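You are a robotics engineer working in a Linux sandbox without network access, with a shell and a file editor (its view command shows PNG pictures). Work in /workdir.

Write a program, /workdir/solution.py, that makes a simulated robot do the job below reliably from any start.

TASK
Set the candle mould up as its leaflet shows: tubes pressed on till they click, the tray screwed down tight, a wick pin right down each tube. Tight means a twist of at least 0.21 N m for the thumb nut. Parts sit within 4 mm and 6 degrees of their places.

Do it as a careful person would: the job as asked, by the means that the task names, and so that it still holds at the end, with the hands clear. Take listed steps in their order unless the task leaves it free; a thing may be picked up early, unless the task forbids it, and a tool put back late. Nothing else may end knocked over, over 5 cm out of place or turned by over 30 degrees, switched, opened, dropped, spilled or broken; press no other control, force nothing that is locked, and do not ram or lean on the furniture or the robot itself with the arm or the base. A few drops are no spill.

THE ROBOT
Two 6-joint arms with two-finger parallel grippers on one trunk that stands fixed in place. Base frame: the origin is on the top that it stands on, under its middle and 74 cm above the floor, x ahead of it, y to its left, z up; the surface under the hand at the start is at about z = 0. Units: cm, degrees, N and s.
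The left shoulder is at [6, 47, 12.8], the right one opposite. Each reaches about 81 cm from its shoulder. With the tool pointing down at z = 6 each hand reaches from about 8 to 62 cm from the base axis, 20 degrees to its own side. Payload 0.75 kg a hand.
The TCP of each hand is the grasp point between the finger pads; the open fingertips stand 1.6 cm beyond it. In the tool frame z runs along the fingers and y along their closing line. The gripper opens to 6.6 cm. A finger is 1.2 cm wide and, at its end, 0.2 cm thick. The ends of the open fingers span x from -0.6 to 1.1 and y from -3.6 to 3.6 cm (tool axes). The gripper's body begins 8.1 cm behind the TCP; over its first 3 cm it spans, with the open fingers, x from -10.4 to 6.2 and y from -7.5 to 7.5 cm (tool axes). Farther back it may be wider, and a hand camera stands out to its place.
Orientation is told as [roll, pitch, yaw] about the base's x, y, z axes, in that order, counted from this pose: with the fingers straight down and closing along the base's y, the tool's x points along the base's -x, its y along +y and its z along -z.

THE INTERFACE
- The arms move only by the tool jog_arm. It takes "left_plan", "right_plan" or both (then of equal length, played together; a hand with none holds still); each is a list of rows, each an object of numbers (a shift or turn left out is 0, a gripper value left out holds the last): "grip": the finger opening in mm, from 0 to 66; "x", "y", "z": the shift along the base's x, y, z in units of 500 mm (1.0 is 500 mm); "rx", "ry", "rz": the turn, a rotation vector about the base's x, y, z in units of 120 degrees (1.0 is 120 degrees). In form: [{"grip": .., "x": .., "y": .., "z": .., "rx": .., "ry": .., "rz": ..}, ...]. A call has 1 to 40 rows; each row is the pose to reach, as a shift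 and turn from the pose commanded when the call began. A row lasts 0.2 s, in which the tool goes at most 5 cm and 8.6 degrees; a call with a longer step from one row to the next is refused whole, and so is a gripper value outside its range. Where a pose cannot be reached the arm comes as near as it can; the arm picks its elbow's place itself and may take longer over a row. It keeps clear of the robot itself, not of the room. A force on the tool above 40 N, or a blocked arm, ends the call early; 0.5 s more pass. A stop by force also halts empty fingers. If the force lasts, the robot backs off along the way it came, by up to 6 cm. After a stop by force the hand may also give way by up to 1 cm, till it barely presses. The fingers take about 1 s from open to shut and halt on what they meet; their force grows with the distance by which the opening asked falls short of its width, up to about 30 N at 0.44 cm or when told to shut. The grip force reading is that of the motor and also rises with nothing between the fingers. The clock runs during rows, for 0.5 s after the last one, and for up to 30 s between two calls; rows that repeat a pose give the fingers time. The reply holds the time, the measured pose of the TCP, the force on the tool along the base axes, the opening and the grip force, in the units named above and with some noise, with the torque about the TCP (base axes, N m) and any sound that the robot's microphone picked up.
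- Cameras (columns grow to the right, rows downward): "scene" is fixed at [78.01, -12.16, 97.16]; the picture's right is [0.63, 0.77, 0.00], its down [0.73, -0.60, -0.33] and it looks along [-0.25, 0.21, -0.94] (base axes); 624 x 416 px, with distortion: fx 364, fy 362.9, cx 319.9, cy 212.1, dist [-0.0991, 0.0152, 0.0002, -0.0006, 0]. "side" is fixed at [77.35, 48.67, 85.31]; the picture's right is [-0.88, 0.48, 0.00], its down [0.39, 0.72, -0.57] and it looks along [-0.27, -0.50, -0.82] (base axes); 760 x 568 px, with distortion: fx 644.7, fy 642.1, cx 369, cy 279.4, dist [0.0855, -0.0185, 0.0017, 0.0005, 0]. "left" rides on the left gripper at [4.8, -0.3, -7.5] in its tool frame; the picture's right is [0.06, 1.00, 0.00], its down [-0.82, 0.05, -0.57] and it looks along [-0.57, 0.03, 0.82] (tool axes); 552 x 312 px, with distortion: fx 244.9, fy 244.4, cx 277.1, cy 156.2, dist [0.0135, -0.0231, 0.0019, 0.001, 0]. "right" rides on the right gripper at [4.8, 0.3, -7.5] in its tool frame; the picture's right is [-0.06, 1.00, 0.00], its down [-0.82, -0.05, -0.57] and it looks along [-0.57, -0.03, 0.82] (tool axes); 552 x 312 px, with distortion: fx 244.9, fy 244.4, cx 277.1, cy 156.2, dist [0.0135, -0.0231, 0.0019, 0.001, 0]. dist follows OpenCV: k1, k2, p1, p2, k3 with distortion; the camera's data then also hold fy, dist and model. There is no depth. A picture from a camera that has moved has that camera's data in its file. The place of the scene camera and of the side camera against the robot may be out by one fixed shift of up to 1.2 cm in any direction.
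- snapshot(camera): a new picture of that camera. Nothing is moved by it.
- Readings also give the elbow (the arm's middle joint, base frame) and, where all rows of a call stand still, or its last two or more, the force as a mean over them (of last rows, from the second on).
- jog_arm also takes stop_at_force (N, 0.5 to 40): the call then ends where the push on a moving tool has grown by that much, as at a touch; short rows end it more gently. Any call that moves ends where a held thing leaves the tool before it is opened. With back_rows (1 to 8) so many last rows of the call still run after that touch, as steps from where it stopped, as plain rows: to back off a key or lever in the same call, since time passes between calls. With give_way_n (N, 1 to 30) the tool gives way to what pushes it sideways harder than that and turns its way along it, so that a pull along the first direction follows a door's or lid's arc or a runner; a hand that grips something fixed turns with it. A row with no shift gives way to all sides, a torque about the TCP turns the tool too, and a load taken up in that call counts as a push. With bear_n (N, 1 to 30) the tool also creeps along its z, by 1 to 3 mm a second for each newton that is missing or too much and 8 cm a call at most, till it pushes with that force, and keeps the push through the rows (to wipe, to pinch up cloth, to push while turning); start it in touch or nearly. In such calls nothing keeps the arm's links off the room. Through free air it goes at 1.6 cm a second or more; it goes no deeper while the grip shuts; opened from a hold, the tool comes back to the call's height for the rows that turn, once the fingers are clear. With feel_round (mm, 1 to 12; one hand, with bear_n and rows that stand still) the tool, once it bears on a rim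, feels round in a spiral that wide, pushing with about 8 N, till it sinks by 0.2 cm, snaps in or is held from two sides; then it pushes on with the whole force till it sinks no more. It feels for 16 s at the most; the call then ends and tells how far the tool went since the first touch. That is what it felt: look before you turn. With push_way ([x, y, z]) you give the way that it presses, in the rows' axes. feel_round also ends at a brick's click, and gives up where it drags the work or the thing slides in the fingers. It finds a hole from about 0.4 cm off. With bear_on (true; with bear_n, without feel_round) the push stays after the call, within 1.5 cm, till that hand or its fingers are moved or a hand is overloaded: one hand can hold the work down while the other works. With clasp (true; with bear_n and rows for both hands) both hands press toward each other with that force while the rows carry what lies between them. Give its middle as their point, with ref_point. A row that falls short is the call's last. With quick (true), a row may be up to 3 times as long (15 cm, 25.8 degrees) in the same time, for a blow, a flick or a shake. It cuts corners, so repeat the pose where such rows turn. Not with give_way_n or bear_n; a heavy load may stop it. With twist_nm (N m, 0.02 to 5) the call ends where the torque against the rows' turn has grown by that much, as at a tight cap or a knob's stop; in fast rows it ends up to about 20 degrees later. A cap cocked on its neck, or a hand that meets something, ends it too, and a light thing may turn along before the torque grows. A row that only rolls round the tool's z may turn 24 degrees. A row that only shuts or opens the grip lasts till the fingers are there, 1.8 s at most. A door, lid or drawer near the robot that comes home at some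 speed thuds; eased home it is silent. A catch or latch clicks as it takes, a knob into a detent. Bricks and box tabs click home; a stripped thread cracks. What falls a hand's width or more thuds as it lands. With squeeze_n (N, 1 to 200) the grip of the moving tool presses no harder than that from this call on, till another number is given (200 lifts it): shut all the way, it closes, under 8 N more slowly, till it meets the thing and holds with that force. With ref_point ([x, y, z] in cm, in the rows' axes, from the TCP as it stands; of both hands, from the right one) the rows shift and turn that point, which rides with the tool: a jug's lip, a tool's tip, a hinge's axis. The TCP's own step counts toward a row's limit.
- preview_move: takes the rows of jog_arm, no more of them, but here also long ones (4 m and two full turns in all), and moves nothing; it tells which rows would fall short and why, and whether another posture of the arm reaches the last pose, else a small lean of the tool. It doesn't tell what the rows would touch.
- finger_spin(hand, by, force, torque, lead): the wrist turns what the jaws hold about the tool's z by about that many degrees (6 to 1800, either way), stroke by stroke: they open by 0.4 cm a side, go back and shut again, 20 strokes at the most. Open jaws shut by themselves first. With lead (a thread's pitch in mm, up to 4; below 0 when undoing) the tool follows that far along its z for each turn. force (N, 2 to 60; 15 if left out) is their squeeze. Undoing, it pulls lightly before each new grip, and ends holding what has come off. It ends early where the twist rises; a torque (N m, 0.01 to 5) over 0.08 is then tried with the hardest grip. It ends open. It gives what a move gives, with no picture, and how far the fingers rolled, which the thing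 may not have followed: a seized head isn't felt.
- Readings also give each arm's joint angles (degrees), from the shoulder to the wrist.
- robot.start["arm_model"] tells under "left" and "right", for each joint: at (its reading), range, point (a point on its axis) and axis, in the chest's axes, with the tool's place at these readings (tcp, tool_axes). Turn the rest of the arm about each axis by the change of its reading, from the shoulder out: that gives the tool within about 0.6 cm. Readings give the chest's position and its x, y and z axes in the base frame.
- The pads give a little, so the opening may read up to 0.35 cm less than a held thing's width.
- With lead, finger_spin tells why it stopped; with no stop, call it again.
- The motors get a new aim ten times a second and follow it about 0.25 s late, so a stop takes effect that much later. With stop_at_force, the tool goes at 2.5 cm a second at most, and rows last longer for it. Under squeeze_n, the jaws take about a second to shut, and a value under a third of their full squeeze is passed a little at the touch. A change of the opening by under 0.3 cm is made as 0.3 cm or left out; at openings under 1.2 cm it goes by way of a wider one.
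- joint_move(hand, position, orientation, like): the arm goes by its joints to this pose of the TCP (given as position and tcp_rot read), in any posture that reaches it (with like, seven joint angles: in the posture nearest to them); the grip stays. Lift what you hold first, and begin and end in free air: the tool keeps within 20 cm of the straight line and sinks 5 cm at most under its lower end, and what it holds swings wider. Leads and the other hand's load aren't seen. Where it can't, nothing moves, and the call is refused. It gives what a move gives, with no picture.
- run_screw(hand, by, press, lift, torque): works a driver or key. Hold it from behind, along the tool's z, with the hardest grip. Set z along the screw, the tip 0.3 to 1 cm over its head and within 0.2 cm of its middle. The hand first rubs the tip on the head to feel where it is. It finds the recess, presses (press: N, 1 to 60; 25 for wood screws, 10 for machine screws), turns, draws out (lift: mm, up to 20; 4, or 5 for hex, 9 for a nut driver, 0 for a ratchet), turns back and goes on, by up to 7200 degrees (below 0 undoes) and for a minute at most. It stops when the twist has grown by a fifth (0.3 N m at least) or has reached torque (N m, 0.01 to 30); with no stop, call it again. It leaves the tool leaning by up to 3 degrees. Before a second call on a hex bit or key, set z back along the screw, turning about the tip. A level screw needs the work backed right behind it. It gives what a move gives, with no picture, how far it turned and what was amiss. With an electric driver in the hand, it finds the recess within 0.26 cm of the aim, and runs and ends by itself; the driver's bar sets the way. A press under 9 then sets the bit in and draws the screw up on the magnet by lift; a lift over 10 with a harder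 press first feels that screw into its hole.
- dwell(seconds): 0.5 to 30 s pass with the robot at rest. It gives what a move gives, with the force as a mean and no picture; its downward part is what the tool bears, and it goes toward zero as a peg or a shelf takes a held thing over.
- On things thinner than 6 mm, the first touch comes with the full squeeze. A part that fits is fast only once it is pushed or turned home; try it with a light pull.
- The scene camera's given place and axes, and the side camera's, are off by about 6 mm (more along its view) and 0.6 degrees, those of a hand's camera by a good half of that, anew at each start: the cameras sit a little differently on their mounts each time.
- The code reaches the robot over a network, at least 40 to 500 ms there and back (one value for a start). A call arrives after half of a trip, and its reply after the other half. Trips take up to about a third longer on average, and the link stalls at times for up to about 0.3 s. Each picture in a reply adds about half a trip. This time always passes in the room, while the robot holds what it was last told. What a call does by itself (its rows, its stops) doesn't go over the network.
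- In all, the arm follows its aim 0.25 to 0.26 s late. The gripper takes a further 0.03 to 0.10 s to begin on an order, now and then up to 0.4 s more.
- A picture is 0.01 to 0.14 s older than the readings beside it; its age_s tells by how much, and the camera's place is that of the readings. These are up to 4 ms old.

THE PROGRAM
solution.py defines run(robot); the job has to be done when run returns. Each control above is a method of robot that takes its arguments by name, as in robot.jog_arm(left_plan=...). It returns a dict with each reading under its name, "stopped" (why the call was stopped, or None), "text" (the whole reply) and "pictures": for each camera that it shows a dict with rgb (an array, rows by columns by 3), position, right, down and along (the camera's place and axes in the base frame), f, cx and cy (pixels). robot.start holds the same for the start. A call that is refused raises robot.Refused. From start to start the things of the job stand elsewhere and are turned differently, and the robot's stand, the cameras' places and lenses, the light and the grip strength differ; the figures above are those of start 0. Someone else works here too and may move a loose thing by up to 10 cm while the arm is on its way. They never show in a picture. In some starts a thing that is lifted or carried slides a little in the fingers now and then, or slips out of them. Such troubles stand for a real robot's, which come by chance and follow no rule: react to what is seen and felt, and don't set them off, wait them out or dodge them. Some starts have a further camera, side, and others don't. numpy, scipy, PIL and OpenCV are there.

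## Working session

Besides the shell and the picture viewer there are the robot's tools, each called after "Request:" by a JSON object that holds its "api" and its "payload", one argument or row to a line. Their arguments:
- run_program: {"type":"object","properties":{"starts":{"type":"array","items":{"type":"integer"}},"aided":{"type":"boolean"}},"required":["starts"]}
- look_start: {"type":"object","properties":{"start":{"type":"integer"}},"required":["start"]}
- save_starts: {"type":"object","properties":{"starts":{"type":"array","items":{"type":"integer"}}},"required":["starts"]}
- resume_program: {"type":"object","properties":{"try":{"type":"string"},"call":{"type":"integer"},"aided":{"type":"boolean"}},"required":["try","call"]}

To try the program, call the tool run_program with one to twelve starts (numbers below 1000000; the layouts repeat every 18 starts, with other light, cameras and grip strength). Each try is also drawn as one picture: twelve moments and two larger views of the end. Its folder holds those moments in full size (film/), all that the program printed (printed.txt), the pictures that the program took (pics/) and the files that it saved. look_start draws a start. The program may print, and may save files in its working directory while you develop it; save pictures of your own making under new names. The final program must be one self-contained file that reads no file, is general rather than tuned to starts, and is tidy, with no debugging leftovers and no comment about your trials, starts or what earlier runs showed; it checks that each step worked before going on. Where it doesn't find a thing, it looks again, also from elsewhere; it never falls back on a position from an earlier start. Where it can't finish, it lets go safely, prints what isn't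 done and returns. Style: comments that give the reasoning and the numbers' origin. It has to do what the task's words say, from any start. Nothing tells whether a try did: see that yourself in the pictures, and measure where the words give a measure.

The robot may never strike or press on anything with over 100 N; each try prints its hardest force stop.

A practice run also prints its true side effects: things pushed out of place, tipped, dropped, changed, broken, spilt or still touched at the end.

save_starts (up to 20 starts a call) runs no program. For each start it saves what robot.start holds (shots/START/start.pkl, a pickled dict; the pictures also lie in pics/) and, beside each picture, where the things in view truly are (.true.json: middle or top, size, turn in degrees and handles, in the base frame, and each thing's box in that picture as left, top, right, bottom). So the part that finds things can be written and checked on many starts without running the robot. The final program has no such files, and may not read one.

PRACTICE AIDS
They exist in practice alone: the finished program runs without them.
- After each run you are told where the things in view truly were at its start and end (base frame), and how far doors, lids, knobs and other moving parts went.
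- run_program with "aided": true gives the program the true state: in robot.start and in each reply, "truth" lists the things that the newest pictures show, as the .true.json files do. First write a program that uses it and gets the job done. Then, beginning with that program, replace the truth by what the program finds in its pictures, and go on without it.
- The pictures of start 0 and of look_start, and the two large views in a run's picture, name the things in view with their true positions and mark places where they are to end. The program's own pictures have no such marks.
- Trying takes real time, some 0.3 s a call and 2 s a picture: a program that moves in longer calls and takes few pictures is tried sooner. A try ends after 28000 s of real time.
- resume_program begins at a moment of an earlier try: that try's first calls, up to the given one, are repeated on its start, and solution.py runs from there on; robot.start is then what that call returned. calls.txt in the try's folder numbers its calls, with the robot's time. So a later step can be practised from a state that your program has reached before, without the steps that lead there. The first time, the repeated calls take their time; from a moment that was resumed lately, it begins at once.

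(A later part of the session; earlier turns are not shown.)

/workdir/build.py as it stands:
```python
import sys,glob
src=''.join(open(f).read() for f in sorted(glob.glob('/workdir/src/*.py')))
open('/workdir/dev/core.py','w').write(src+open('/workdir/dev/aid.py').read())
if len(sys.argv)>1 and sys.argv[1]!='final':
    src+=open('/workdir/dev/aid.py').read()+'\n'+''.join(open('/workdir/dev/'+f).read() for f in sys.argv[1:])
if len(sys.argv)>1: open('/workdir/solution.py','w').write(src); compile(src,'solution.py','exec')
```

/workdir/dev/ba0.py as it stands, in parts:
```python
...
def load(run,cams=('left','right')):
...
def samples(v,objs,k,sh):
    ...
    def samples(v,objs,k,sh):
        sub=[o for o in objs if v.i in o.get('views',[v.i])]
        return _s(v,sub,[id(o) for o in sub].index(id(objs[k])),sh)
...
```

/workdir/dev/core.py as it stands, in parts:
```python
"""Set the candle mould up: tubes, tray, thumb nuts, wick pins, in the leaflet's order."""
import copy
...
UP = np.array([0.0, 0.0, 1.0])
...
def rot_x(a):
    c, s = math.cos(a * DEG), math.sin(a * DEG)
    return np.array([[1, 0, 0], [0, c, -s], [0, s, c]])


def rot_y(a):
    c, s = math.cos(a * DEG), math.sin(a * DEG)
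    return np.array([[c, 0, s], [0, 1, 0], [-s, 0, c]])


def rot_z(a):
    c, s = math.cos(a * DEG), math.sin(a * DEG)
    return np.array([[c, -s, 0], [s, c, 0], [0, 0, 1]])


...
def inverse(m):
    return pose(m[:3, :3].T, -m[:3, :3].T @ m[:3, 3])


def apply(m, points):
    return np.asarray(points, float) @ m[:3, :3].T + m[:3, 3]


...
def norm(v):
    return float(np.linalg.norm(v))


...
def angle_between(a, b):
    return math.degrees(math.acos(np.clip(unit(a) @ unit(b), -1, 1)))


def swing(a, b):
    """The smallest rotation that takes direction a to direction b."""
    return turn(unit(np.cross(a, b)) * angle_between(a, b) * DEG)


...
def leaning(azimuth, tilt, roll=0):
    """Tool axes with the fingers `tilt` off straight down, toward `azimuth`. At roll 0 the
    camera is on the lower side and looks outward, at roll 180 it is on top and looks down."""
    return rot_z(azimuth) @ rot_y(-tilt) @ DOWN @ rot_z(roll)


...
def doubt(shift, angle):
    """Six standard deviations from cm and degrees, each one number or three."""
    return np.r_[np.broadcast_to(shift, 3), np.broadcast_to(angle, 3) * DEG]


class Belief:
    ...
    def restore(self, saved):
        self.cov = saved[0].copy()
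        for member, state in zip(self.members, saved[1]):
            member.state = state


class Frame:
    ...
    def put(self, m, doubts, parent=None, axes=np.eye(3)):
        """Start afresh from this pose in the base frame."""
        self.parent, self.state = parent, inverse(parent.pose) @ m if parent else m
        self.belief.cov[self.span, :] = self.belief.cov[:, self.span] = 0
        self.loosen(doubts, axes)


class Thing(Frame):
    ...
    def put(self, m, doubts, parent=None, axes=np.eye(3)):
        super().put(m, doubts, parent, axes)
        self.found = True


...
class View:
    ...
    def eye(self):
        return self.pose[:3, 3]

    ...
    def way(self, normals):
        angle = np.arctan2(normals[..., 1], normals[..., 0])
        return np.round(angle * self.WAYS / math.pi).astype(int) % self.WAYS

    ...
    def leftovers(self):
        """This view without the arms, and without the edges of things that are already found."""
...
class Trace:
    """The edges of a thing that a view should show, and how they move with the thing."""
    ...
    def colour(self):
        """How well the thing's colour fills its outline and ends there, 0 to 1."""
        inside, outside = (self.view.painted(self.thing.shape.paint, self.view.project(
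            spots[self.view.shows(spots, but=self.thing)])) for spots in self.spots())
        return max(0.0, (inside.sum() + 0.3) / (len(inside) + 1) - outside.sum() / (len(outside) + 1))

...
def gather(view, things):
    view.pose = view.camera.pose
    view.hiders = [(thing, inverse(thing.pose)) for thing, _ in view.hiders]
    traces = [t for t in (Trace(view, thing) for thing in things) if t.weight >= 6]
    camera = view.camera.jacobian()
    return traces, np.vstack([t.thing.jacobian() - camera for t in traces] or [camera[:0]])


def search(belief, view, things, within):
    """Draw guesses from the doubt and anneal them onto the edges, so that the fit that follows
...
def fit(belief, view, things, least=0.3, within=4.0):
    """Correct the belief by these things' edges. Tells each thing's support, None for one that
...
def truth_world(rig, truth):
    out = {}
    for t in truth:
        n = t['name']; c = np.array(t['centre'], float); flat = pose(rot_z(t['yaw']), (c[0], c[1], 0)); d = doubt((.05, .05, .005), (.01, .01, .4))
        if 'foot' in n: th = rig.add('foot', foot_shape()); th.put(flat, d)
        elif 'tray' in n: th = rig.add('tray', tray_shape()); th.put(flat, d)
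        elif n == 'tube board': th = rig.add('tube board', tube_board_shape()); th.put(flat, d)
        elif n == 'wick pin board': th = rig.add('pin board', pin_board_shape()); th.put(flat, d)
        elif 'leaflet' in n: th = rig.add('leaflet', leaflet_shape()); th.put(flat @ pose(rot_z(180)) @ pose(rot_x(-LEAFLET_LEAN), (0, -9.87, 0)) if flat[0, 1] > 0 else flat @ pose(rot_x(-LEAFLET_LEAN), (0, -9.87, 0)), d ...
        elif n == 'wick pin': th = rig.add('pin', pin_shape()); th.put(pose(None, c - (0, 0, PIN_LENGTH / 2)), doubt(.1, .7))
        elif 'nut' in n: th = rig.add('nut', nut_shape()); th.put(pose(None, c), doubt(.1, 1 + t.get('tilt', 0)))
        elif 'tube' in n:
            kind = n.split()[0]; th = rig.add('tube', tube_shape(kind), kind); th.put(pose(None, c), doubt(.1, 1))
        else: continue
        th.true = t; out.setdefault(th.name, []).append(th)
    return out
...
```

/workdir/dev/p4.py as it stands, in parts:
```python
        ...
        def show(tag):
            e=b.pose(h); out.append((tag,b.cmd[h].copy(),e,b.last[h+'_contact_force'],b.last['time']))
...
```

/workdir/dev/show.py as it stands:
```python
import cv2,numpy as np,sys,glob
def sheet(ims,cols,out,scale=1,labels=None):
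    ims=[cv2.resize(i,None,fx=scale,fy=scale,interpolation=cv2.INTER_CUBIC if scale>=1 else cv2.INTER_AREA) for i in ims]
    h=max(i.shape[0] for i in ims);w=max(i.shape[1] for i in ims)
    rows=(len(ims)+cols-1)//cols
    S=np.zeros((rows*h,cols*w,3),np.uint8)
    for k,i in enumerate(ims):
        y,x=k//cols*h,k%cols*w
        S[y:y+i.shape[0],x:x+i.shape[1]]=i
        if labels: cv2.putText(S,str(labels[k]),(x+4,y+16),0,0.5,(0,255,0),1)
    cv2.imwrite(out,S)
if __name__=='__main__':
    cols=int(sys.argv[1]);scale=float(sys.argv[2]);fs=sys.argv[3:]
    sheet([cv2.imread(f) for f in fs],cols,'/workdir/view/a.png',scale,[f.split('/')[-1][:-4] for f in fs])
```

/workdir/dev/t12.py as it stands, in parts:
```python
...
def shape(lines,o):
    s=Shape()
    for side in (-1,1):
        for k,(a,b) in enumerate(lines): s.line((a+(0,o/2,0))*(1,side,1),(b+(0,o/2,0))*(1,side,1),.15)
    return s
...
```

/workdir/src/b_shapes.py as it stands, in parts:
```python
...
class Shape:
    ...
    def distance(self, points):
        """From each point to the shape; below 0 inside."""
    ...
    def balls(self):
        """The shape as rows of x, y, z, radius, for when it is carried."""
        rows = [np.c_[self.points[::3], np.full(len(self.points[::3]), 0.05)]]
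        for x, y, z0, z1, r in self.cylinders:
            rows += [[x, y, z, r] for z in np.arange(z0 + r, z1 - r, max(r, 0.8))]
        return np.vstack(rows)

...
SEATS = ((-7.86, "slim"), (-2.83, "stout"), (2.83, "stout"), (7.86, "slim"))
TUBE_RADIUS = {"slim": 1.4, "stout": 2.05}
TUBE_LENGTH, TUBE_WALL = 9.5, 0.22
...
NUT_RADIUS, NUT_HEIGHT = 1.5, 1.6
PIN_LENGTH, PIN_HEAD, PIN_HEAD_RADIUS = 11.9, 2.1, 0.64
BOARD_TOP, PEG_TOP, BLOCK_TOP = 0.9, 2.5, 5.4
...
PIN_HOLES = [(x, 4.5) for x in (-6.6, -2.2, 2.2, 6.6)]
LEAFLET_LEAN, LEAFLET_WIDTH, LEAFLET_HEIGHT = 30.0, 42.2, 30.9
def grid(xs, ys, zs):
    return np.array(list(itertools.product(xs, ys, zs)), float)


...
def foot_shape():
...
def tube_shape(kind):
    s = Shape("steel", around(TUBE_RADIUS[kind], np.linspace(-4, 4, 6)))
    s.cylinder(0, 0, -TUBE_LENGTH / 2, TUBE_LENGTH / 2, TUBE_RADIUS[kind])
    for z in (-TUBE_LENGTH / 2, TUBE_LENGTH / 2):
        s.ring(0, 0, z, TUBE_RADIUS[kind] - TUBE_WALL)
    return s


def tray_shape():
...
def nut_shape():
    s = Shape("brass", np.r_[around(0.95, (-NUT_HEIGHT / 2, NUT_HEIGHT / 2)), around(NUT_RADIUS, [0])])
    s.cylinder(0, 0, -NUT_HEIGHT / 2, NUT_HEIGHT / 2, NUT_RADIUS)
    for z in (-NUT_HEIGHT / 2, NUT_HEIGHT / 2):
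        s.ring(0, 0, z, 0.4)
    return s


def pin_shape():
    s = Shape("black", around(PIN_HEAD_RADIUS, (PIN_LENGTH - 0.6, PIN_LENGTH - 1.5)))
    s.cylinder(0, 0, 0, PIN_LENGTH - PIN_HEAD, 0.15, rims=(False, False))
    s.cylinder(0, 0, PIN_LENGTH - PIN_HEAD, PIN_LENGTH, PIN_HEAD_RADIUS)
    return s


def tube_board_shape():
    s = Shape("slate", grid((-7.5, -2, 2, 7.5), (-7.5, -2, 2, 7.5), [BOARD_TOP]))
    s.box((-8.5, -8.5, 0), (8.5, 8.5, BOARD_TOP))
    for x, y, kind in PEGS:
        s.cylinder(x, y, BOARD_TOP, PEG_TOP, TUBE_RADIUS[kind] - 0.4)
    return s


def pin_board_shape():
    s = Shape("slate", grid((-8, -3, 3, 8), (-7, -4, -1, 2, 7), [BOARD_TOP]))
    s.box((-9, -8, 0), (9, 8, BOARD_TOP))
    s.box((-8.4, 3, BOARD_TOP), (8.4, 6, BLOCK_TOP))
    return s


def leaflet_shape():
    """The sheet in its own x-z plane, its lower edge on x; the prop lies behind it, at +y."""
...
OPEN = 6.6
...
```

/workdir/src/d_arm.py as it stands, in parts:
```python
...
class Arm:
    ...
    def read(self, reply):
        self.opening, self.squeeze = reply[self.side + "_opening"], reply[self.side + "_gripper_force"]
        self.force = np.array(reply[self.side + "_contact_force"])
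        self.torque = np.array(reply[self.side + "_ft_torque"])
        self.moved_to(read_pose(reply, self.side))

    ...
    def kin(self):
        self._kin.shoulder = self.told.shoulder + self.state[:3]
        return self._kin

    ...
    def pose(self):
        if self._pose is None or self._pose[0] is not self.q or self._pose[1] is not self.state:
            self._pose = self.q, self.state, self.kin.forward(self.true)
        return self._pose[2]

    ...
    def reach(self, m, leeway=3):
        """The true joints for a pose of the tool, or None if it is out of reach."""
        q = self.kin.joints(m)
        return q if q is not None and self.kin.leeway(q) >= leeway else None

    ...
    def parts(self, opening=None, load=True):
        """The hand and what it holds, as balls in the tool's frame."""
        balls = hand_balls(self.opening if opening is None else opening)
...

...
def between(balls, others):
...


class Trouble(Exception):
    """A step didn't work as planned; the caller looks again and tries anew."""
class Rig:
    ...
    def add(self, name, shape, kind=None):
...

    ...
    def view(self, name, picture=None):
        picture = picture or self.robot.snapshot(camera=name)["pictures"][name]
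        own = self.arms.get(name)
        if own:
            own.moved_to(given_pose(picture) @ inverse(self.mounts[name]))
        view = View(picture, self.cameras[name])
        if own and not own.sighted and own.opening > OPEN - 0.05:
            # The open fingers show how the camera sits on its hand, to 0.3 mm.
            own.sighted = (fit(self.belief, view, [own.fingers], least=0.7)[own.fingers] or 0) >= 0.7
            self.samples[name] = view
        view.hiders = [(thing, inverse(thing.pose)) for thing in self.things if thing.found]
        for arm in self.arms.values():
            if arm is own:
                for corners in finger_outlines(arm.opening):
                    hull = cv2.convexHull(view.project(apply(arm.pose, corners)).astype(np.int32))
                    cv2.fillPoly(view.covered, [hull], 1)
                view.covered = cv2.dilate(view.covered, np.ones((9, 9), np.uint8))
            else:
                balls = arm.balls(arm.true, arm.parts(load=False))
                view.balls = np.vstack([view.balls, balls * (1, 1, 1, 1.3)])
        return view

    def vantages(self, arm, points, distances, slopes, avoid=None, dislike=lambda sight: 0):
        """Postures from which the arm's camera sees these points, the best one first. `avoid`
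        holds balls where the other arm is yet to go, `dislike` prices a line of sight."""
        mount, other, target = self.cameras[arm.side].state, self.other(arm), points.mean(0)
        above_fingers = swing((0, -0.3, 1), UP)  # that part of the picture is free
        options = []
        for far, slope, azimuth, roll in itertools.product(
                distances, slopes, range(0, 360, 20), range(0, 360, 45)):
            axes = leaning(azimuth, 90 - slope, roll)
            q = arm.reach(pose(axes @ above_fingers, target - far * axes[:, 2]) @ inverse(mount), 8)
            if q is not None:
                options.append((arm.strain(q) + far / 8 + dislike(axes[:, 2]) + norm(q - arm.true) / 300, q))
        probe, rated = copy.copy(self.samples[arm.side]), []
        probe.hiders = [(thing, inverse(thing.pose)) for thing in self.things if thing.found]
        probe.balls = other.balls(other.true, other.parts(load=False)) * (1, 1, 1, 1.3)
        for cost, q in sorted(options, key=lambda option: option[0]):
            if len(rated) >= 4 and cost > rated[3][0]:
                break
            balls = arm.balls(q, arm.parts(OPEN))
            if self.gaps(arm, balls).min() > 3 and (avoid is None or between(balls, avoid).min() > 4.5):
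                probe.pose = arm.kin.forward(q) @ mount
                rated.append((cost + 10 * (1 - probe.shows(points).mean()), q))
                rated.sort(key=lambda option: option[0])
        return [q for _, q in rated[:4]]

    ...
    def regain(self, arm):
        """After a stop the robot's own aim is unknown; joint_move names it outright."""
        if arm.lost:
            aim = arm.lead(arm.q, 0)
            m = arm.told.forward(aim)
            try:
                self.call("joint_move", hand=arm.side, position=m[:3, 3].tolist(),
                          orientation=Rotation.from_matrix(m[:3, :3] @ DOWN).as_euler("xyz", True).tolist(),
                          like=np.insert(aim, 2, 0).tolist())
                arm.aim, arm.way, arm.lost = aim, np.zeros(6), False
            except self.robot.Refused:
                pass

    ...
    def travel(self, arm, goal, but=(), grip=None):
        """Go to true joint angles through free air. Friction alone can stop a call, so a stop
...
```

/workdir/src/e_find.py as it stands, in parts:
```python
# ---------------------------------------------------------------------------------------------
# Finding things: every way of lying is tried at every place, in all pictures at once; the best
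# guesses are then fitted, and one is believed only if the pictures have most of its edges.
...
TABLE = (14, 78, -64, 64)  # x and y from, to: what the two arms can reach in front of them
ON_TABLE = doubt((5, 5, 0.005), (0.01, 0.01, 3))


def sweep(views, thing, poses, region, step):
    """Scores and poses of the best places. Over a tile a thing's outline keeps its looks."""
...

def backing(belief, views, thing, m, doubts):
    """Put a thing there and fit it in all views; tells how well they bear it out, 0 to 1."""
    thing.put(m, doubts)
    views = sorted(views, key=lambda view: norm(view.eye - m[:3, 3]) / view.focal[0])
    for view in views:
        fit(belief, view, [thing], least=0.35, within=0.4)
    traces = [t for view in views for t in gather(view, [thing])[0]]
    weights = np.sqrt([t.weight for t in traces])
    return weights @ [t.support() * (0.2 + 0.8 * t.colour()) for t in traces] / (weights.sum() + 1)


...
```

```bash
cd /workdir; python3 - <<'E'
p='src/e_find.py'; s=open(p).read()
i=s.index('def backing'); 
s=s[:i]+'''def backing(views, thing):
    """How well the views bear a thing out where it is thought to be, 0 to 1."""
    traces = [t for view in views for t in gather(view, [thing])[0]]
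    weights = np.sqrt([t.weight for t in traces])
    return weights @ [t.support() * (0.2 + 0.8 * t.colour()) for t in traces] / (weights.sum() + 1)


def overlap(a, b):
    """How deep thing a lies in thing b. A tube may stand round a peg."""
    points = np.vstack([a.shape.spots, a.middle])
    return -b.shape.distance(apply(inverse(b.pose) @ a.pose, points)).min()


def flat(yaws):
    return [pose(rot_z(yaw)) for yaw in yaws]


def ways_of_lying(thing):
    """Poses over the origin, the doubt about such a guess, and the step of the search."""
    if thing.name == "leaflet":  # it leans back, toward the robot
        return ([m @ pose(rot_x(-LEAFLET_LEAN)) for m in flat(range(54, 127, 3))],
                doubt((5, 5, 0.01), (1.5, 0.01, 3)), 0.8)
    if thing.name == "tube":  # on its side or on end, on the table or on a board
        radius = TUBE_RADIUS[thing.kind]
        return ([m @ pose(rot_y(90), (0, 0, radius + z)) for z in (0, BOARD_TOP) for m in flat(range(0, 180, 9))]
                + [pose(None, (0, 0, TUBE_LENGTH / 2 + z)) for z in (0, BOARD_TOP)], doubt((5, 5, 0.4), 5), 0.6)
    if thing.name == "nut":  # flat, leaning on a board's edge, or on its rim
        return ([pose(None, (0, 0, NUT_HEIGHT / 2 + z)) for z in (0, BOARD_TOP)]
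                + [m @ pose(rot_y(tilt), (0, 0, z)) for tilt, z in ((22, 1.3), (45, 1.6), (90, 1.9))
                   for m in flat(range(0, 360, 45))], doubt((5, 5, 0.3), 10), 0.4)
    if thing.name == "pin":  # on its tip and its head
        return ([m @ pose(rot_y(87), (-PIN_LENGTH / 2, 0, 0.15 + z)) for z in (0, BOARD_TOP)
                 for m in flat(range(0, 360, 5))], doubt((5, 5, 0.3), 4), 0.4)
    turns = range(0, 360 if thing.name == "pin board" else 180, 6 if "board" in thing.name else 4)
    return flat(turns), doubt((5, 5, 0.005), (0.01, 0.01, 3)), 0.6


def find(rig, views, wanted, region, least):
    """Look for these things, which are of one name, and put down those that show."""
    for view in views:
        view.hiders = [(thing, None) for thing in rig.things if thing.found and not thing.parent in wanted]
        gather(view, [])
    views = sorted(views, key=lambda view: view.eye[2] / view.focal[0])
    rest, saved, tried = [view.leftovers() for view in views], rig.belief.save(), []

    def try_at(thing, m):
        thing.put(m, ways_of_lying(thing)[1])
        for view in views:
            fit(rig.belief, view, [thing], least=0.35, within=0.4)

    for thing in {thing.kind: thing for thing in wanted}.values():
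        poses, _, step = ways_of_lying(thing)
        if hasattr(thing, "facing"):  # a part that is alike from both ends must keep its ends
            poses = [m if m[:3, 0] @ thing.facing > 0 else pose(rot_z(180)) @ m for m in poses]
        guesses = sweep(rest, thing, poses, region, step)
        for score, m in guesses[:2 + 2 * len(wanted)]:
            if score > 0.3 * guesses[0][0]:
                try_at(thing, m)
                tried.append((backing(views, thing), thing.kind, thing.pose))
                rig.belief.restore(saved)
                thing.found = False
    for support, kind, m in sorted(tried, key=lambda t: -t[0]):
        for thing in [t for t in wanted if t.kind == kind and not t.found and support > least][:1]:
            thing.put(m, ways_of_lying(thing)[1])
            thing.found = not any(max(overlap(thing, other), overlap(other, thing)) > 0.5 for other in rig.things
                                  if other.found and thing not in (other, other.parent))
            if thing.found:
                try_at(thing, m)
    return tried
'''
s=s.replace("ON_TABLE = doubt((5, 5, 0.005), (0.01, 0.01, 3))\n","")
open(p,'w').write(s)
E
cat > src/f_bench.py <<'E'


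# ---------------------------------------------------------------------------------------------
# Keeping track of the things of the job.
# ---------------------------------------------------------------------------------------------
PARKED = np.array([-10.0, -25, 90, 0, 80, 0])  # joints: folded back, out of all cameras' way


def square(middle, half):
    return middle[0] - half, middle[0] + half, middle[1] - half, middle[1] + half


class Bench(Rig):
    def __init__(self, robot):
        super().__init__(robot)
        self.leaflet, self.foot, self.tray = (self.add(*part) for part in (
            ("leaflet", leaflet_shape()), ("foot", foot_shape()), ("tray", tray_shape())))
        self.tube_board = self.add("tube board", tube_board_shape())
        self.pin_board = self.add("pin board", pin_board_shape())
        self.tubes = [self.add("tube", tube_shape(kind), kind) for _, kind in SEATS]
        self.nuts = [self.add("nut", nut_shape()) for _ in range(2)]
        self.pins = [self.add("pin", pin_shape()) for _ in range(4)]
        self.fixed = [name for name in self.cameras if name not in self.arms]

    def landmarks(self):
        """Large things that rest on the table; the arms are corrected by them."""
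        return [thing for thing in (self.foot, self.tray, self.tube_board, self.pin_board)
                if thing.found and thing.parent not in self.arms.values()]

    def look(self, name, *things, least=0.3):
        """Take a picture; fit the landmarks to it, and then these things one by one."""
        view = self.view(name)
        view.verdict = fit(self.belief, view, [t for t in self.landmarks() if t not in things])
        for thing in things:
            view.verdict.update(fit(self.belief, view, [thing], least))
        return view

    def review(self, name):
        """Look at all that lies about, and seek anew what isn't where it was."""
        view = self.look(name, *[t for t in self.tubes + self.nuts if t.found and not t.parent])
        for thing, support in view.verdict.items():
            if support is not None and support < 0.3 and not thing.parent and Trace(view, thing).weight > 25:
                self.seek_nearby(thing, [view])
        return view

    def seek_nearby(self, thing, views):
        """Someone may have moved it by 10 cm. If it doesn't show, it is left where it was."""
        saved, thing.found = self.belief.save(), False
        views = views + [self.look(name) for name in self.fixed if views[0].camera is not self.cameras[name]]
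        find(self, views, [thing], square(thing.place, 12), 0.35)
        if thing.found:
            return True
        self.belief.restore(saved)
        thing.found = True
        return False

    def park(self, *arms):
        for arm in arms or self.arms.values():
            if np.abs(arm.true - PARKED).max() > 5:
                self.travel(arm, PARKED, grip=None if arm.load else OPEN)

    def go(self, arm, goal, **options):
        """Travel, with the other arm parked first if it is in the way."""
        other = self.other(arm)
        try:
            if between(arm.balls(goal, arm.parts()), other.balls(other.true, other.parts())).min() > 6:
                return self.travel(arm, goal, **options)
        except Trouble:
            pass
        self.park(other)
        self.travel(arm, goal, **options)

    def overlook(self, point, distances=(30, 36), slopes=(90, 75, 60, 45), arm=None):
        """Bring a hand camera over a point, and tell what it sees; None if neither gets there."""
        points = point + grid((-3, 3), (-3, 3), [0])
        for arm in [arm] if arm else sorted(self.arms.values(), key=lambda a: norm(a.kin.shoulder - point)):
            if not arm.load:
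                for q in self.vantages(arm, points, distances, slopes, dislike=lambda sight: 3 + 3 * sight[2])[:2]:
                    try:
                        self.go(arm, q, grip=OPEN)
                        return self.review(arm.side)
                    except Trouble:
                        pass

    def hunt(self, wanted, near, enough=None):
        """Look over the table, outward from `near`, till these things of one name are found."""
        self.park()
        wide = [self.review(name) for name in self.fixed]
        spots = [p for p in near * (1, 1, 0) + grid(np.arange(-4, 5) * 16, np.arange(-7, 8) * 16, [2])
                 if TABLE[0] < p[0] < TABLE[1] and TABLE[2] < p[1] < TABLE[3]]
        for spot in sorted(spots, key=lambda p: norm(p - near))[:enough]:
            missing = [thing for thing in wanted if not thing.found]
            if not missing:
                break
            view = self.overlook(spot)
            if view:
                find(self, [view] + wide, missing, square(spot, 18), 0.4)

    def survey(self):
        """Find the large things from above before anything moves, then let each hand's camera
        see the foot from two sides, which shows how its joints read wrong."""
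        start = [self.view(name, picture) for name, picture in self.robot.start["pictures"].items()]
        wide = [view for view in start if view.camera is self.cameras["scene"]]
        large = [self.leaflet, self.foot, self.tube_board, self.pin_board, self.tray]
        for second in (False, True):
            for thing in large:
                if not thing.found:
                    find(self, wide, [thing], TABLE, 0.25)
            for arm in self.arms.values():
                self.regain(arm)
            self.park()
            wide = [self.look(name) for name in self.fixed]
        for thing in large[1:4]:
            if not thing.found:
                self.hunt([thing], np.array([45.0, 0, 0]))
            if not thing.found:
                raise Trouble("the %s is nowhere to be seen" % thing.name)
        self.foot.facing = self.foot.pose[:3, 0].copy()
        for pin, hole in zip(self.pins, PIN_HOLES):
            pin.put(self.pin_board.pose @ pose(None, (*hole, BOARD_TOP)), doubt(0.05, 1), self.pin_board)
        for arm in self.arms.values():
            for distances, slopes in (((36,), (90, 75, 60)), ((24,), (50, 35))):
                self.overlook(self.foot.place + 2 * UP, distances, slopes, arm)
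            self.park(arm)
        if not self.tray.found:
            self.hunt([self.tray], self.foot.place)
        self.hunt(self.tubes, self.tube_board.place, enough=12)
        self.hunt(self.nuts, self.pin_board.place, enough=12)
E
cat > dev/aid.py <<'E'


# ===== development aids =====
import pickle, time, os, traceback, sys
np.set_printoptions(precision=2, suppress=True, linewidth=200)
DEV = {'log': None, 'robot': None, 'n': 0}
def note(*a):
    r = DEV['robot']
    if DEV['log'] is None: DEV['log'] = open('notes.txt', 'w') if r else sys.stdout
    print('%4d' % (r.count if r else 0), *a, file=DEV['log'], flush=True)
class Logged:
    def __init__(s, robot, count=0):
        s._r = robot; s.start = robot.start; s.Refused = robot.Refused; s.log = [('start', {}, robot.start, None)]; s.rig = None; s.time = 0; s.count = count; DEV['robot'] = s; s.t0 = time.time()
    def __getattr__(s, name):
        def f(**k):
            aims = {h: (a.aim.copy(), a.way.copy(), a.lost) for h, a in s.rig.arms.items()} if s.rig else None
            try: r = getattr(s._r, name)(**k)
            except s.Refused as e: note('REFUSED', name, e); raise
            s.count += 1
            s.log.append((name, k, r if name != 'snapshot' else {}, aims, s.count)); s.time = r.get('time', s.time)
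            odd = [l for l in r['text'].split('\n') if not l.startswith(('left_', 'right_', 'time', 'chest', 'truth'))] if name != 'snapshot' else []
            odd = [l for l in odd if l.strip() and not l.startswith(DEV.get('quiet', ('zzz',)))]
            if odd: note('  <', name, {a: b for a, b in k.items() if 'plan' not in a and name != 'joint_move'}, ' | '.join(odd)[:420])
            return r
        return f
    def save(s): pickle.dump(s.log, open('log.pkl', 'wb'))
def truth_world(rig, truth):
    out = {}
    for t in truth:
        n = t['name']; c = np.array(t['centre'], float); flat = pose(rot_z(t['yaw']), (c[0], c[1], 0)); d = doubt((.05, .05, .005), (.01, .01, .4))
        if 'foot' in n: th = rig.add('foot', foot_shape()); th.put(flat, d)
        elif 'tray' in n: th = rig.add('tray', tray_shape()); th.put(flat, d)
        elif n == 'tube board': th = rig.add('tube board', tube_board_shape()); th.put(flat, d)
        elif n == 'wick pin board': th = rig.add('pin board', pin_board_shape()); th.put(flat, d)
        elif 'leaflet' in n: th = rig.add('leaflet', leaflet_shape()); th.put(flat @ pose(rot_z(180)) @ pose(rot_x(-LEAFLET_LEAN), (0, -9.87, 0)) if flat[0, 1] > 0 else flat @ pose(rot_x(-LEAFLET_LEAN), (0, -9.87, 0)), doubt((.5, .5, .01), (1, .01, 1)))
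        elif n == 'wick pin': th = rig.add('pin', pin_shape()); th.put(pose(None, c - (0, 0, PIN_LENGTH / 2)), doubt(.1, .7))
        elif 'nut' in n: th = rig.add('nut', nut_shape()); th.put(pose(None, c), doubt(.1, 1 + t.get('tilt', 0)))
        elif 'tube' in n:
            kind = n.split()[0]; th = rig.add('tube', tube_shape(kind), kind); th.put(pose(None, c), doubt(.1, 1))
        else: continue
        th.true = t; out.setdefault(th.name, []).append(th)
    return out
def overlay(view, things, scale=2, verdict=None):
    im = cv2.resize(view.rgb[..., ::-1], None, fx=scale, fy=scale, interpolation=cv2.INTER_CUBIC)
    for th in things:
        if not th.found: continue
        t = Trace(view, th); v = (verdict or {}).get(th)
        col = (255, 160, 0) if v is None else (0, 255, 0) if v >= .3 else (255, 0, 255)
        for u in t.uv: cv2.circle(im, tuple(int(round(x)) for x in (u + .5) * scale - .5), 1 if scale > 2 else 0, col, -1)
        if len(t.uv) and v is not None: cv2.putText(im, '%.2f' % v, tuple(int(x) for x in t.uv.max(0) * scale), 0, .45, (255, 255, 0), 1)
    return im
def tag(t): return (t.kind or t.name).replace(' board', 'B')
def brief(x):
    if isinstance(x, Arm): return x.side
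    if isinstance(x, Thing): return tag(x)
    if isinstance(x, np.ndarray): return str(x[:3, 3].round(2)) + ('/%.0f' % angle_between(x[:3, 2], -UP)) if x.shape == (4, 4) else str(x.round(1))
    if isinstance(x, (list, tuple)): return '[' + ','.join(map(brief, x[:6])) + ']'
    if isinstance(x, float): return '%.2f' % x
    if isinstance(x, dict): return 'STOP' if x.get('stopped') else ''
    if isinstance(x, View): return ''
    if hasattr(x, 'brief'): return x.brief()
    return str(x)[:40]
def traced(cls, *names, after=False):
    for name in names:
        def wrap(f, name=name):
            def g(self, *a, **k):
                if not after: note('>', name, *map(brief, a))
                t = time.time(); r = f(self, *a, **k)
                if after: note(' ', name, *map(brief, a), '->', brief(r), '(%.1fs)' % (time.time() - t))
                return r
            return g
        if hasattr(cls, name): setattr(cls, name, wrap(getattr(cls, name)))
_look = Bench.look
def look(self, name, *a, **k):
    v = _look(self, name, *a, **k)
    note('  look', name, ' '.join('%s %.2f' % (tag(t), s) for t, s in v.verdict.items() if s is not None))
    if DEV['robot']:
        os.makedirs('o', exist_ok=True); cv2.imwrite('o/%04d_%s.jpg' % (DEV['robot'].count, name), overlay(v, self.things, 2, v.verdict), [1, 88])
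    return v
Bench.look = look
_find = find
def find(rig, views, wanted, region, least):
    t = time.time(); r = _find(rig, views, wanted, region, least)
    note('  find', brief(wanted), np.round(region), '->', [brief(t.pose) if t.found else None for t in wanted], ['%s %.2f' % (k or '', s) for s, k, _ in sorted(r, key=lambda t: -t[0])[:5]], '(%.1fs)' % (time.time() - t))
    return r
traced(Rig, 'travel', 'settle', after=True)
traced(Bench, 'hunt', 'seek_nearby')
def checkpoint(job, name):
    r, job.robot = job.robot, None
    for v in job.samples.values(): v._gaps, v._nearness, v._paints = None, {}, {}
    pickle.dump((job.__dict__, r.count), open('%s.ck' % name, 'wb')); job.robot = r; note('CHECKPOINT', name, 'time %.0f real %.0f' % (r.time, time.time() - r.t0))
E
cat > dev/q2.py <<'E'
def run(robot):
    robot = Logged(robot); job = robot.rig = Bench(robot)
    try:
        job.survey()
        for t in job.things: print(tag(t), t.found and (apply(t.pose, t.middle).round(1).tolist(), round(angle_between(t.pose[:3,2],UP))), end='; ')
        print('time', robot.time, time.time() - robot.t0, robot.count)
        checkpoint(job, 'survey')
    except Exception: traceback.print_exc()
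    finally: robot.save()
E
python3 build.py q2.py
```

```text
(no output)
```

Request:
{"api": "run_program", "payload": {
  "starts": [0,9]
}}

```text
start 0: the program ran to its end; ended at 128 s after 54 calls; force stops 0; side effects: none; picture: runs/009_start0/film.png
truly, at the start (base frame, cm): candle mould foot middle [41.3, 5.1, 6.6], turned 88.0 degrees; pouring tray middle [55.4, 4.7, 0.8], turned 81.0 degrees; wick pin middle [41.2, 27.4, 6.9], turned 76.0 degrees; wick pin middle [42.3, 31.7, 6.9], turned 76.0 degrees; wick pin middle [43.3, 35.9, 6.9], turned 76.0 degrees; wick pin middle [44.4, 40.2, 6.9], turned 76.0 degrees; slim mould tube middle [52.3, -23.0, 2.3], turned 12.0 degrees; stout mould tube middle [54.3, -16.7, 5.7], turned 99.0 degrees; stout mould tube middle [48.0, -30.6, 3.0], turned 87.0 degrees; slim mould tube middle [42.7, -12.9, 1.4], turned 99.0 degrees; thumb nut middle [46.9, 23.8, 1.7], turned -101.0 degrees; thumb nut middle [48.9, 36.8, 1.7], turned -84.0 degrees; candle mould leaflet middle [19.3, 10.2, 13.3], turned 90.0 degrees; tube board middle [50.5, -21.9, 1.3], turned 99.0 degrees; wick pin board middle [47.2, 32.6, 2.7], turned 76.0 degrees
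truly, at the end (base frame, cm): candle mould foot middle [41.3, 5.1, 6.6], turned 88.0 degrees; pouring tray middle [55.4, 4.7, 0.8], turned 81.0 degrees; wick pin middle [41.2, 27.4, 6.9], turned 76.0 degrees; wick pin middle [42.3, 31.7, 6.9], turned 76.0 degrees; wick pin middle [43.3, 35.9, 6.9], turned 76.0 degrees; wick pin middle [44.4, 40.2, 6.9], turned 76.0 degrees; slim mould tube middle [52.3, -23.0, 2.3], turned 12.0 degrees; stout mould tube middle [54.3, -16.7, 5.7], turned 99.0 degrees; stout mould tube middle [48.0, -30.6, 3.0], turned 87.0 degrees; slim mould tube middle [42.7, -12.9, 1.4], turned 99.0 degrees; thumb nut middle [46.9, 23.8, 1.7], turned -101.0 degrees; thumb nut middle [48.9, 36.8, 1.7], turned -84.0 degrees; wick pin board middle [47.2, 32.6, 2.7], turned 76.0 degrees; candle mould leaflet middle [19.3, 10.2, 13.3], turned 90.0 degrees
leaflet ([21.6, 10.1, 13.4], 30); foot ([41.4, 5.0, 6.6], 0); tray ([55.6, 4.6, 0.8], 0); tubeB ([50.7, -22.0, 1.2], 0); pinB ([47.3, 32.7, 2.7], 0); slim ([52.5, -23.2, 2.3], 90); stout ([48.2, -30.7, 3.1], 90); stout ([54.4, -16.9, 5.7], 0); slim False; nut ([47.0, 23.9, 1.7], 3); nut ([49.0, 36.9, 1.6], 0); pin ([41.4, 27.4, 6.8], 0); pin ([42.4, 31.6, 6.8], 0); pin ([43.5, 35.9, 6.8], 0); pin ([44.6, 40.2, 6.8], 0); time 127.6 138.01591968536377 54
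Traceback (most recent call last):
  File "solution.py", line 1539, in run
    checkpoint(job, 'survey')
    ~~~~~~~~~~^^^^^^^^^^^^^^^
  File "solution.py", line 1531, in checkpoint
    pickle.dump((job.__dict__, r.count), open('%s.ck' % name, 'wb')); job.robot = r; note('CHECKPOINT', name, 'time %.0f real %.0f' % (r.time, time.time() - r.t0))
    ~~~~~~~~~~~^^^^^^^^^^^^^^^^^^^^^^^^^^^^^^^^^^^^^^^^^^^^^^^^^^^^^
_pickle.PicklingError: Can't pickle <class '<run_path>.Belief'>: import of module '<run_path>' failed

start 9: the program ran to its end; ended at 141 s after 56 calls; force stops 0; side effects: none; picture: runs/009_start9/film.png
truly, at the start (base frame, cm): candle mould foot middle [43.4, 5.7, 6.6], turned 75.0 degrees; pouring tray middle [59.7, 4.0, 0.8], turned 107.0 degrees; wick pin middle [43.8, 27.7, 6.9], turned 90.0 degrees; wick pin middle [43.8, 32.1, 6.9], turned 90.0 degrees; wick pin middle [43.8, 36.5, 6.9], turned 90.0 degrees; wick pin middle [43.9, 40.9, 6.9], turned 90.0 degrees; slim mould tube middle [59.7, -30.1, 2.3], turned 11.0 degrees; stout mould tube middle [57.0, -21.4, 5.7], turned 84.0 degrees; stout mould tube middle [51.0, -26.9, 3.0], turned 27.0 degrees; slim mould tube middle [44.5, -16.4, 2.3], turned -104.0 degrees; thumb nut middle [51.5, 34.1, 1.7], turned -85.0 degrees; thumb nut middle [61.7, 32.8, 0.8], turned 174.0 degrees; candle mould leaflet middle [21.9, 4.3, 13.3], turned 81.0 degrees; wick pin board middle [48.4, 34.2, 2.7], turned 90.0 degrees; tube board middle [52.0, -25.4, 1.3], turned 84.0 degrees
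truly, at the end (base frame, cm): candle mould foot middle [43.4, 5.7, 6.6], turned 75.0 degrees; pouring tray middle [59.7, 4.0, 0.8], turned 107.0 degrees; wick pin middle [43.8, 27.7, 6.9], turned 90.0 degrees; wick pin middle [43.8, 32.1, 6.9], turned 90.0 degrees; wick pin middle [43.8, 36.5, 6.9], turned 90.0 degrees; wick pin middle [43.9, 40.9, 6.9], turned 90.0 degrees; slim mould tube middle [59.7, -30.1, 2.3], turned 11.0 degrees; stout mould tube middle [57.0, -21.4, 5.7], turned 84.0 degrees; stout mould tube middle [51.0, -26.9, 3.0], turned 27.0 degrees; slim mould tube middle [44.5, -16.4, 2.3], turned -104.0 degrees; thumb nut middle [51.5, 34.1, 1.7], turned -85.0 degrees; thumb nut middle [61.7, 32.8, 0.8], turned 174.0 degrees; wick pin board middle [48.4, 34.2, 2.7], turned 90.0 degrees; candle mould leaflet middle [21.9, 4.3, 13.3], turned 81.0 degrees
leaflet ([23.9, 3.8, 13.4], 30); foot ([43.2, 5.4, 6.6], 0); tray ([59.5, 3.7, 0.8], 0); tubeB ([51.8, -25.7, 1.2], 0); pinB ([48.3, 34.0, 2.7], 0); slim ([50.2, -27.5, 3.2], 89); stout ([56.7, -21.8, 5.6], 2); stout False; slim ([59.5, -30.5, 2.3], 89); nut ([51.4, 34.0, 1.7], 1); nut ([61.6, 32.6, 0.9], 2); pin ([43.7, 27.4, 6.8], 0); pin ([43.7, 31.8, 6.8], 0); pin ([43.8, 36.2, 6.8], 0); pin ([43.8, 40.6, 6.8], 0); time 140.5 152.37828874588013 56
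Traceback (most recent call last):
  File "solution.py", line 1539, in run
    checkpoint(job, 'survey')
    ~~~~~~~~~~^^^^^^^^^^^^^^^
  File "solution.py", line 1531, in checkpoint
    pickle.dump((job.__dict__, r.count), open('%s.ck' % name, 'wb')); job.robot = r; note('CHECKPOINT', name, 'time %.0f real %.0f' % (r.time, time.time() - r.t0))
    ~~~~~~~~~~~^^^^^^^^^^^^^^^^^^^^^^^^^^^^^^^^^^^^^^^^^^^^^^^^^^^^^
_pickle.PicklingError: Can't pickle <class '<run_path>.Belief'>: import of module '<run_path>' failed
```

```bash
cd /workdir/runs/009_start0; cut -c1-230 notes.txt | head -75; ls o | tr '\n' ' '
```

```text
   0   find [leaflet] [ 14  78 -64  64] -> ['[28.88  9.38  0.  ]/150'] [' 0.79', ' 0.48', ' 0.21', ' 0.17'] (1.3s)
   0   find [foot] [ 14  78 -64  64] -> ['[40.52  4.3  -0.  ]/180'] [' 0.69', ' 0.69', ' 0.18', ' 0.16'] (5.1s)
   0   find [tubeB] [ 14  78 -64  64] -> ['[ 50.43 -22.14   0.  ]/180'] [' 0.53', ' 0.39', ' 0.26', ' 0.17'] (2.7s)
   0   find [pinB] [ 14  78 -64  64] -> ['[47.   31.64  0.  ]/180'] [' 0.74', ' 0.72', ' 0.06', ' 0.05'] (4.3s)
   0   find [tray] [ 14  78 -64  64] -> ['[55.23  3.81  0.  ]/180'] [' 0.56', ' 0.55', ' 0.01', ' 0.01'] (3.3s)
   3   < jog_arm {} left joints allow a turn about the tool's z of: [170.0, -170.0]
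   3   travel left [-10. -25.  90.   0.  80.   0.] -> None (2.2s)
   4   < jog_arm {} right joints allow a turn about the tool's z of: [170.0, -170.0]
   4   travel right [-10. -25.  90.   0.  80.   0.] -> None (2.0s)
   5   look scene foot 0.81 tray 0.82 tubeB 0.74 pinB 0.89
   6   look side foot 0.84 tray 0.91 tubeB 0.75 pinB 0.76
   7   look scene foot 0.81 tray 0.82 tubeB 0.72 pinB 0.87
   8   look side foot 0.84 tray 0.90 tubeB 0.76 pinB 0.81
   9   < jog_arm {} left joints allow a turn about the tool's z of: [260.0, -80.0]
   9   travel left [42.1 13.6 64.5 18.1 86.3 87.3] -> None (2.1s)
  10   look left foot 0.91 tray 0.86 tubeB 0.46 pinB 0.90
  11   < jog_arm {} left joints allow a turn about the tool's z of: [240.0, -110.0]
  11   travel left [ 64.2  21.5  77.7 -20.1  72.1  65.3] -> None (1.7s)
  12   look left foot 0.87 tray 0.88 tubeB 0.64 pinB 0.80
  13   < jog_arm {} left joints allow a turn about the tool's z of: [180.0, -160.0]
  14   < jog_arm {} left joints allow a turn about the tool's z of: [170.0, -170.0]
  14   travel left [-10. -25.  90.   0.  80.   0.] -> None (2.9s)
  15   < jog_arm {} right joints allow a turn about the tool's z of: [60.0, -280.0]
  16   < jog_arm {} right joints allow a turn about the tool's z of: [50.0, -290.0]
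  16   travel right [ 46.4  21.4  56.7  19.3  77.6 116. ] -> None (3.0s)
  17   look right foot 0.93 tray 0.85 tubeB 0.67
  18   < jog_arm {} right joints allow a turn about the tool's z of: [60.0, -290.0]
  18   travel right [ 69.2  29.7  67.9 -22.3  61.3 113.2] -> None (1.5s)
  19   look right foot 0.88 tray 0.88 tubeB 0.41 pinB 0.90
  20   < jog_arm {} right joints allow a turn about the tool's z of: [130.0, -210.0]
  21   < jog_arm {} right joints allow a turn about the tool's z of: [170.0, -170.0]
  21   travel right [-10. -25.  90.   0.  80.   0.] -> None (3.4s)
  21 > hunt [slim,stout,stout,slim] [ 50.6 -21.9  -0. ]
  22   look scene foot 0.82 tray 0.81 tubeB 0.72 pinB 0.88
  23   look side foot 0.83 tray 0.90 tubeB 0.76 pinB 0.82
  24   < jog_arm {} right joints allow a turn about the tool's z of: [120.0, -220.0]
  24   travel right [23.3 20.9 61.8 13.1 94.4 44.3] -> None (1.9s)
  25   look right tray 0.79 tubeB 0.64
  25   find [slim,stout,stout,slim] [ 33.  69. -40.  -4.] -> [None, '[ 47.96 -30.62   3.12]/90', None, None] ['stout 0.44', 'stout 0.44', 'slim 0.43', 'stout 0.40', 'slim 0.40'] (3.9s)
  26   < jog_arm {} right joints allow a turn about the tool's z of: [100.0, -240.0]
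  26   travel right [  2.1  25.1  55.8  17.6 105.5  67.4] -> None (3.3s)
  27   look right tubeB 0.82 stout 0.83
  27   find [slim,stout,slim] [ 33.  69. -56. -20.] -> [None, None, None] ['stout 0.46', 'slim 0.26', 'slim 0.25', 'slim 0.09', 'slim 0.09'] (3.6s)
  28   < jog_arm {} right joints allow a turn about the tool's z of: [120.0, -230.0]
  28   travel right [ 31.3  12.2  75.2  15.6 102.3  54.8] -> None (3.3s)
  29   look right foot 0.91 tray 0.97 tubeB 0.76 stout 0.62
  29   find [slim,stout,slim] [ 17.  53. -40.  -4.] -> [None, None, None] ['stout 0.38', 'slim 0.38', 'slim 0.37', 'slim 0.37', 'stout 0.21'] (3.7s)
  30   < jog_arm {} right joints allow a turn about the tool's z of: [70.0, -270.0]
  30   travel right [30.6 24.8 61.9 25.6 75.8 97.9] -> None (3.2s)
  31   look right foot 0.88 tray 0.91 tubeB 0.71 stout 0.81
  31   find [slim,stout,slim] [ 33.  69. -24.  12.] -> [None, '[ 54.31 -16.85   5.73]/180', None] ['stout 0.43', 'slim 0.37', 'slim 0.36', 'slim 0.32', 'slim 0.32'] (3.6s)
  32   < jog_arm {} right joints allow a turn about the tool's z of: [50.0, -300.0]
  32   travel right [ 17.   27.3  57.8  15.2  67.8 124.4] -> None (2.9s)
  33   look right foot 0.88 tray 0.82 tubeB 0.92 stout 0.63 stout 0.90
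  33   find [slim,slim] [ 49.  85. -40.  -4.] -> ['[ 52.44 -23.12   2.33]/90', None] ['slim 0.51', 'slim 0.43', 'slim 0.18', 'slim 0.10', 'slim 0.07'] (2.0s)
  34   < jog_arm {} right joints allow a turn about the tool's z of: [60.0, -280.0]
  34   travel right [  3.3 -20.5 111.8  16.9  81.4 108.3] -> None (2.6s)
  35   look right 
  35   find [slim] [ 17.  53. -56. -20.] -> [None] ['slim 0.10', 'slim 0.08', 'slim 0.00', 'slim 0.00'] (1.8s)
  36   < jog_arm {} right joints allow a turn about the tool's z of: [50.0, -300.0]
  36   travel right [ 48.2  16.8  68.4  14.3  83.2 124.4] -> None (2.4s)
  37   look right foot 0.94 tray 0.86 tubeB 0.89 slim 0.72 stout 0.84
  37   find [slim] [ 17.  53. -24.  12.] -> [None] ['slim 0.38', 'slim 0.37', 'slim 0.05', 'slim 0.03'] (1.8s)
  38   < jog_arm {} right joints allow a turn about the tool's z of: [30.0, -310.0]
  38   travel right [ 11.7  24.   60.   -0.   72.3 135.7] -> None (2.5s)
  39   look right tubeB 0.91 slim 0.59 stout 0.81 stout 0.56
  39   find [slim] [ 49.  85. -56. -20.] -> [None] ['slim 0.12', 'slim 0.11', 'slim 0.08', 'slim 0.04'] (1.7s)
  40   < jog_arm {} right joints allow a turn about the tool's z of: [30.0, -320.0]
  40   travel right [ 35.3  23.2  74.9   3.4  37.1 141.4] -> None (2.1s)
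  41   look right foot 0.66 tray 0.96 tubeB 0.92 slim 0.82 stout 0.84
  41   find [slim] [ 49.  85. -24.  12.] -> [None] ['slim 0.26', 'slim 0.17', 'slim 0.03', 'slim 0.00'] (1.8s)
  42   < jog_arm {} right joints allow a turn about the tool's z of: [40.0, -310.0]
  42   travel right [ 53.  -28.1 117.6  12.3  76.8 133. ] -> None (2.8s)
  43   look right tubeB 0.96 slim 0.64
  43   find [slim] [  1.  37. -40.  -4.] -> [None] ['slim 0.06', 'slim 0.06', 'slim 0.05', 'slim 0.05'] (1.8s)
0005_scene.jpg 0006_side.jpg 0007_scene.jpg 0008_side.jpg 0010_left.jpg 0012_left.jpg 0017_right.jpg 0019_right.jpg 0022_scene.jpg 0023_side.jpg 0025_right.jpg 0027_right.jpg 0029_right.jpg 0031_right.jpg 0033_right.jpg 0035_right.jpg 0037_right.jpg 0039_right.jpg 0041_right.jpg 0043_right.jpg 0045_right.jpg 0047_left.jpg 0051_scene.jpg 0052_side.jpg 0054_left.jpg 
```

```bash
cd /workdir/runs; python3 ../dev/show.py 2 .5 009_start0/o/0025_right.jpg 009_start0/o/0033_right.jpg $(ls 009_start9/o/*right.jpg | sed -n '3p;5p')
```

```text
(no output)
```

View /workdir/view/a.png

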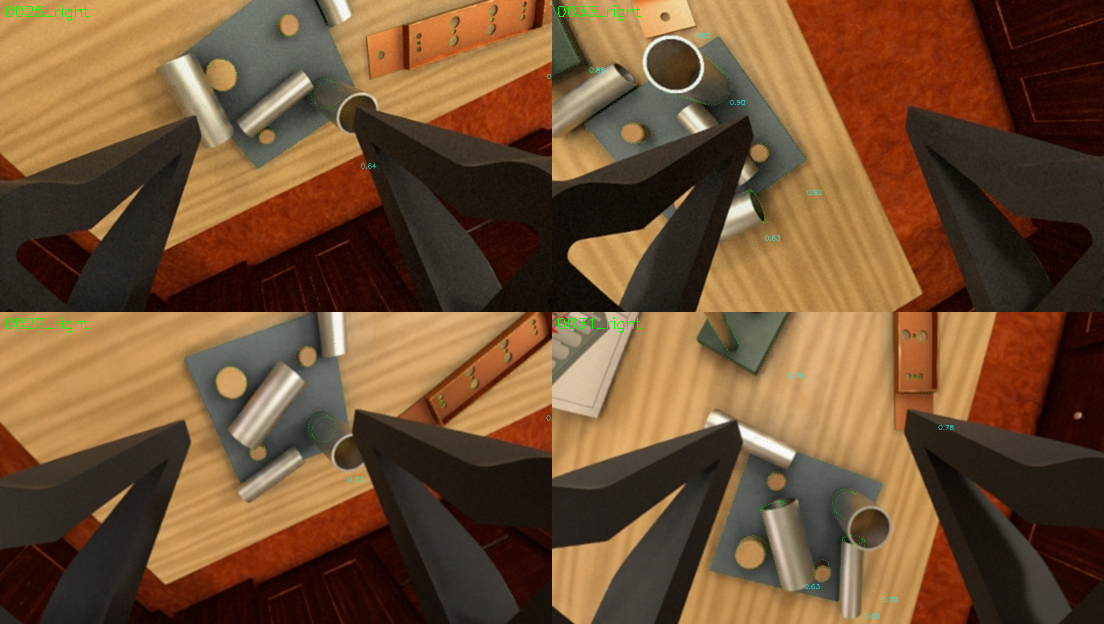

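```bash
cd /workdir; python3 - <<'E'
p='src/d_arm.py'; s=open(p).read()
s=s.replace('''        above_fingers = swing((0, -0.3, 1), UP)  # that part of the picture is free
        options = []
        for far, slope, azimuth, roll in itertools.product(
                distances, slopes, range(0, 360, 20), range(0, 360, 45)):
            axes = leaning(azimuth, 90 - slope, roll)
            q = arm.reach(pose(axes @ above_fingers, target - far * axes[:, 2]) @ inverse(mount), 8)
''','''        options = []  # the picture is free between the fingers and, 17 degrees up, beyond their tips
        for far, slope, azimuth, roll, up in itertools.product(
                distances, slopes, range(0, 360, 20), range(0, 360, 45), (0, 17)):
            axes = leaning(azimuth, 90 - slope, roll)
            q = arm.reach(pose(axes @ rot_x(-up), target - far * axes[:, 2]) @ inverse(mount), 8)
''')
open(p,'w').write(s)
p='src/f_bench.py'; s=open(p).read()
s=s.replace("points = point + grid((-3, 3), (-3, 3), [0])","points = point + grid((-10, 0, 10), (-10, 0, 10), [0])").replace("distances=(30, 36)","distances=(32, 38)")
open(p,'w').write(s)
p='dev/aid.py'; s=open(p).read()
s=s.replace("DEV = {'log': None, 'robot': None, 'n': 0}","DEV = {'log': None, 'robot': None, 'n': 0, 'quiet': ('left joints allow', 'right joints allow')}")
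s=s.replace('''    t = time.time(); r = _find(''','''    if DEV['robot'] and wanted[0].name in ('tube', 'nut', 'pin'): dump(rig, 'find%04d.pk' % DEV['robot'].count, (views, wanted, region, least), views)
    t = time.time(); r = _find(''')
i=s.index('def checkpoint')
s=s[:i]+'''def as_core():
    import types
    if __name__ == 'core': return
    m = sys.modules['core'] = types.ModuleType('core'); m.__dict__.update(globals())
    for c in list(globals().values()):
        if isinstance(c, type) and c.__module__ == __name__: c.__module__ = 'core'
def dump(job, file, extra, views=()):
    as_core(); r, job.robot = job.robot, None
    vs = list(job.samples.values()) + list(views); kept = [dict(v.__dict__) for v in vs]
    for v in vs: v._gaps, v._nearness, v._paints, v.smooth = None, {}, {}, None
    try: pickle.dump((job, extra, vs), open(file, 'wb'))
    finally:
        job.robot = r
        for v, k in list(zip(vs, kept))[::-1]: v.__dict__.update(k)
def undump(file):
    as_core(); job, extra, vs = pickle.load(open(file, 'rb'))
    for v in vs: v.smooth = cv2.GaussianBlur(v.rgb.astype(np.float32), (0, 0), 0.7)
    return job, extra
def checkpoint(job, name):
    r = job.robot; dump(job, '%s.ck' % name, r.count); note('CHECKPOINT', name, 'time %.0f real %.0f' % (r.time, time.time() - r.t0))
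'''
open(p,'w').write(s)
p='dev/q2.py'; s=open(p).read()
s=s.replace("        for t in job.things: print(tag(t), t.found and (apply(t.pose, t.middle).round(1).tolist(), round(angle_between(t.pose[:3,2],UP))), end='; ')\n","        print([tag(t) for t in job.things if not t.found], end=' ')\n")
open(p,'w').write(s)
E
python3 -c "
import sys; sys.path.insert(0,'/workdir/dev')
from core import *
print(swing((0,-.3,1),UP).round(2), rot_x(-17).round(2))"
python3 build.py q2.py
```

```text
[[ 1.    0.    0.  ]
 [ 0.    0.96  0.29]
 [ 0.   -0.29  0.96]] [[ 1.    0.    0.  ]
 [ 0.    0.96  0.29]
 [ 0.   -0.29  0.96]]
```

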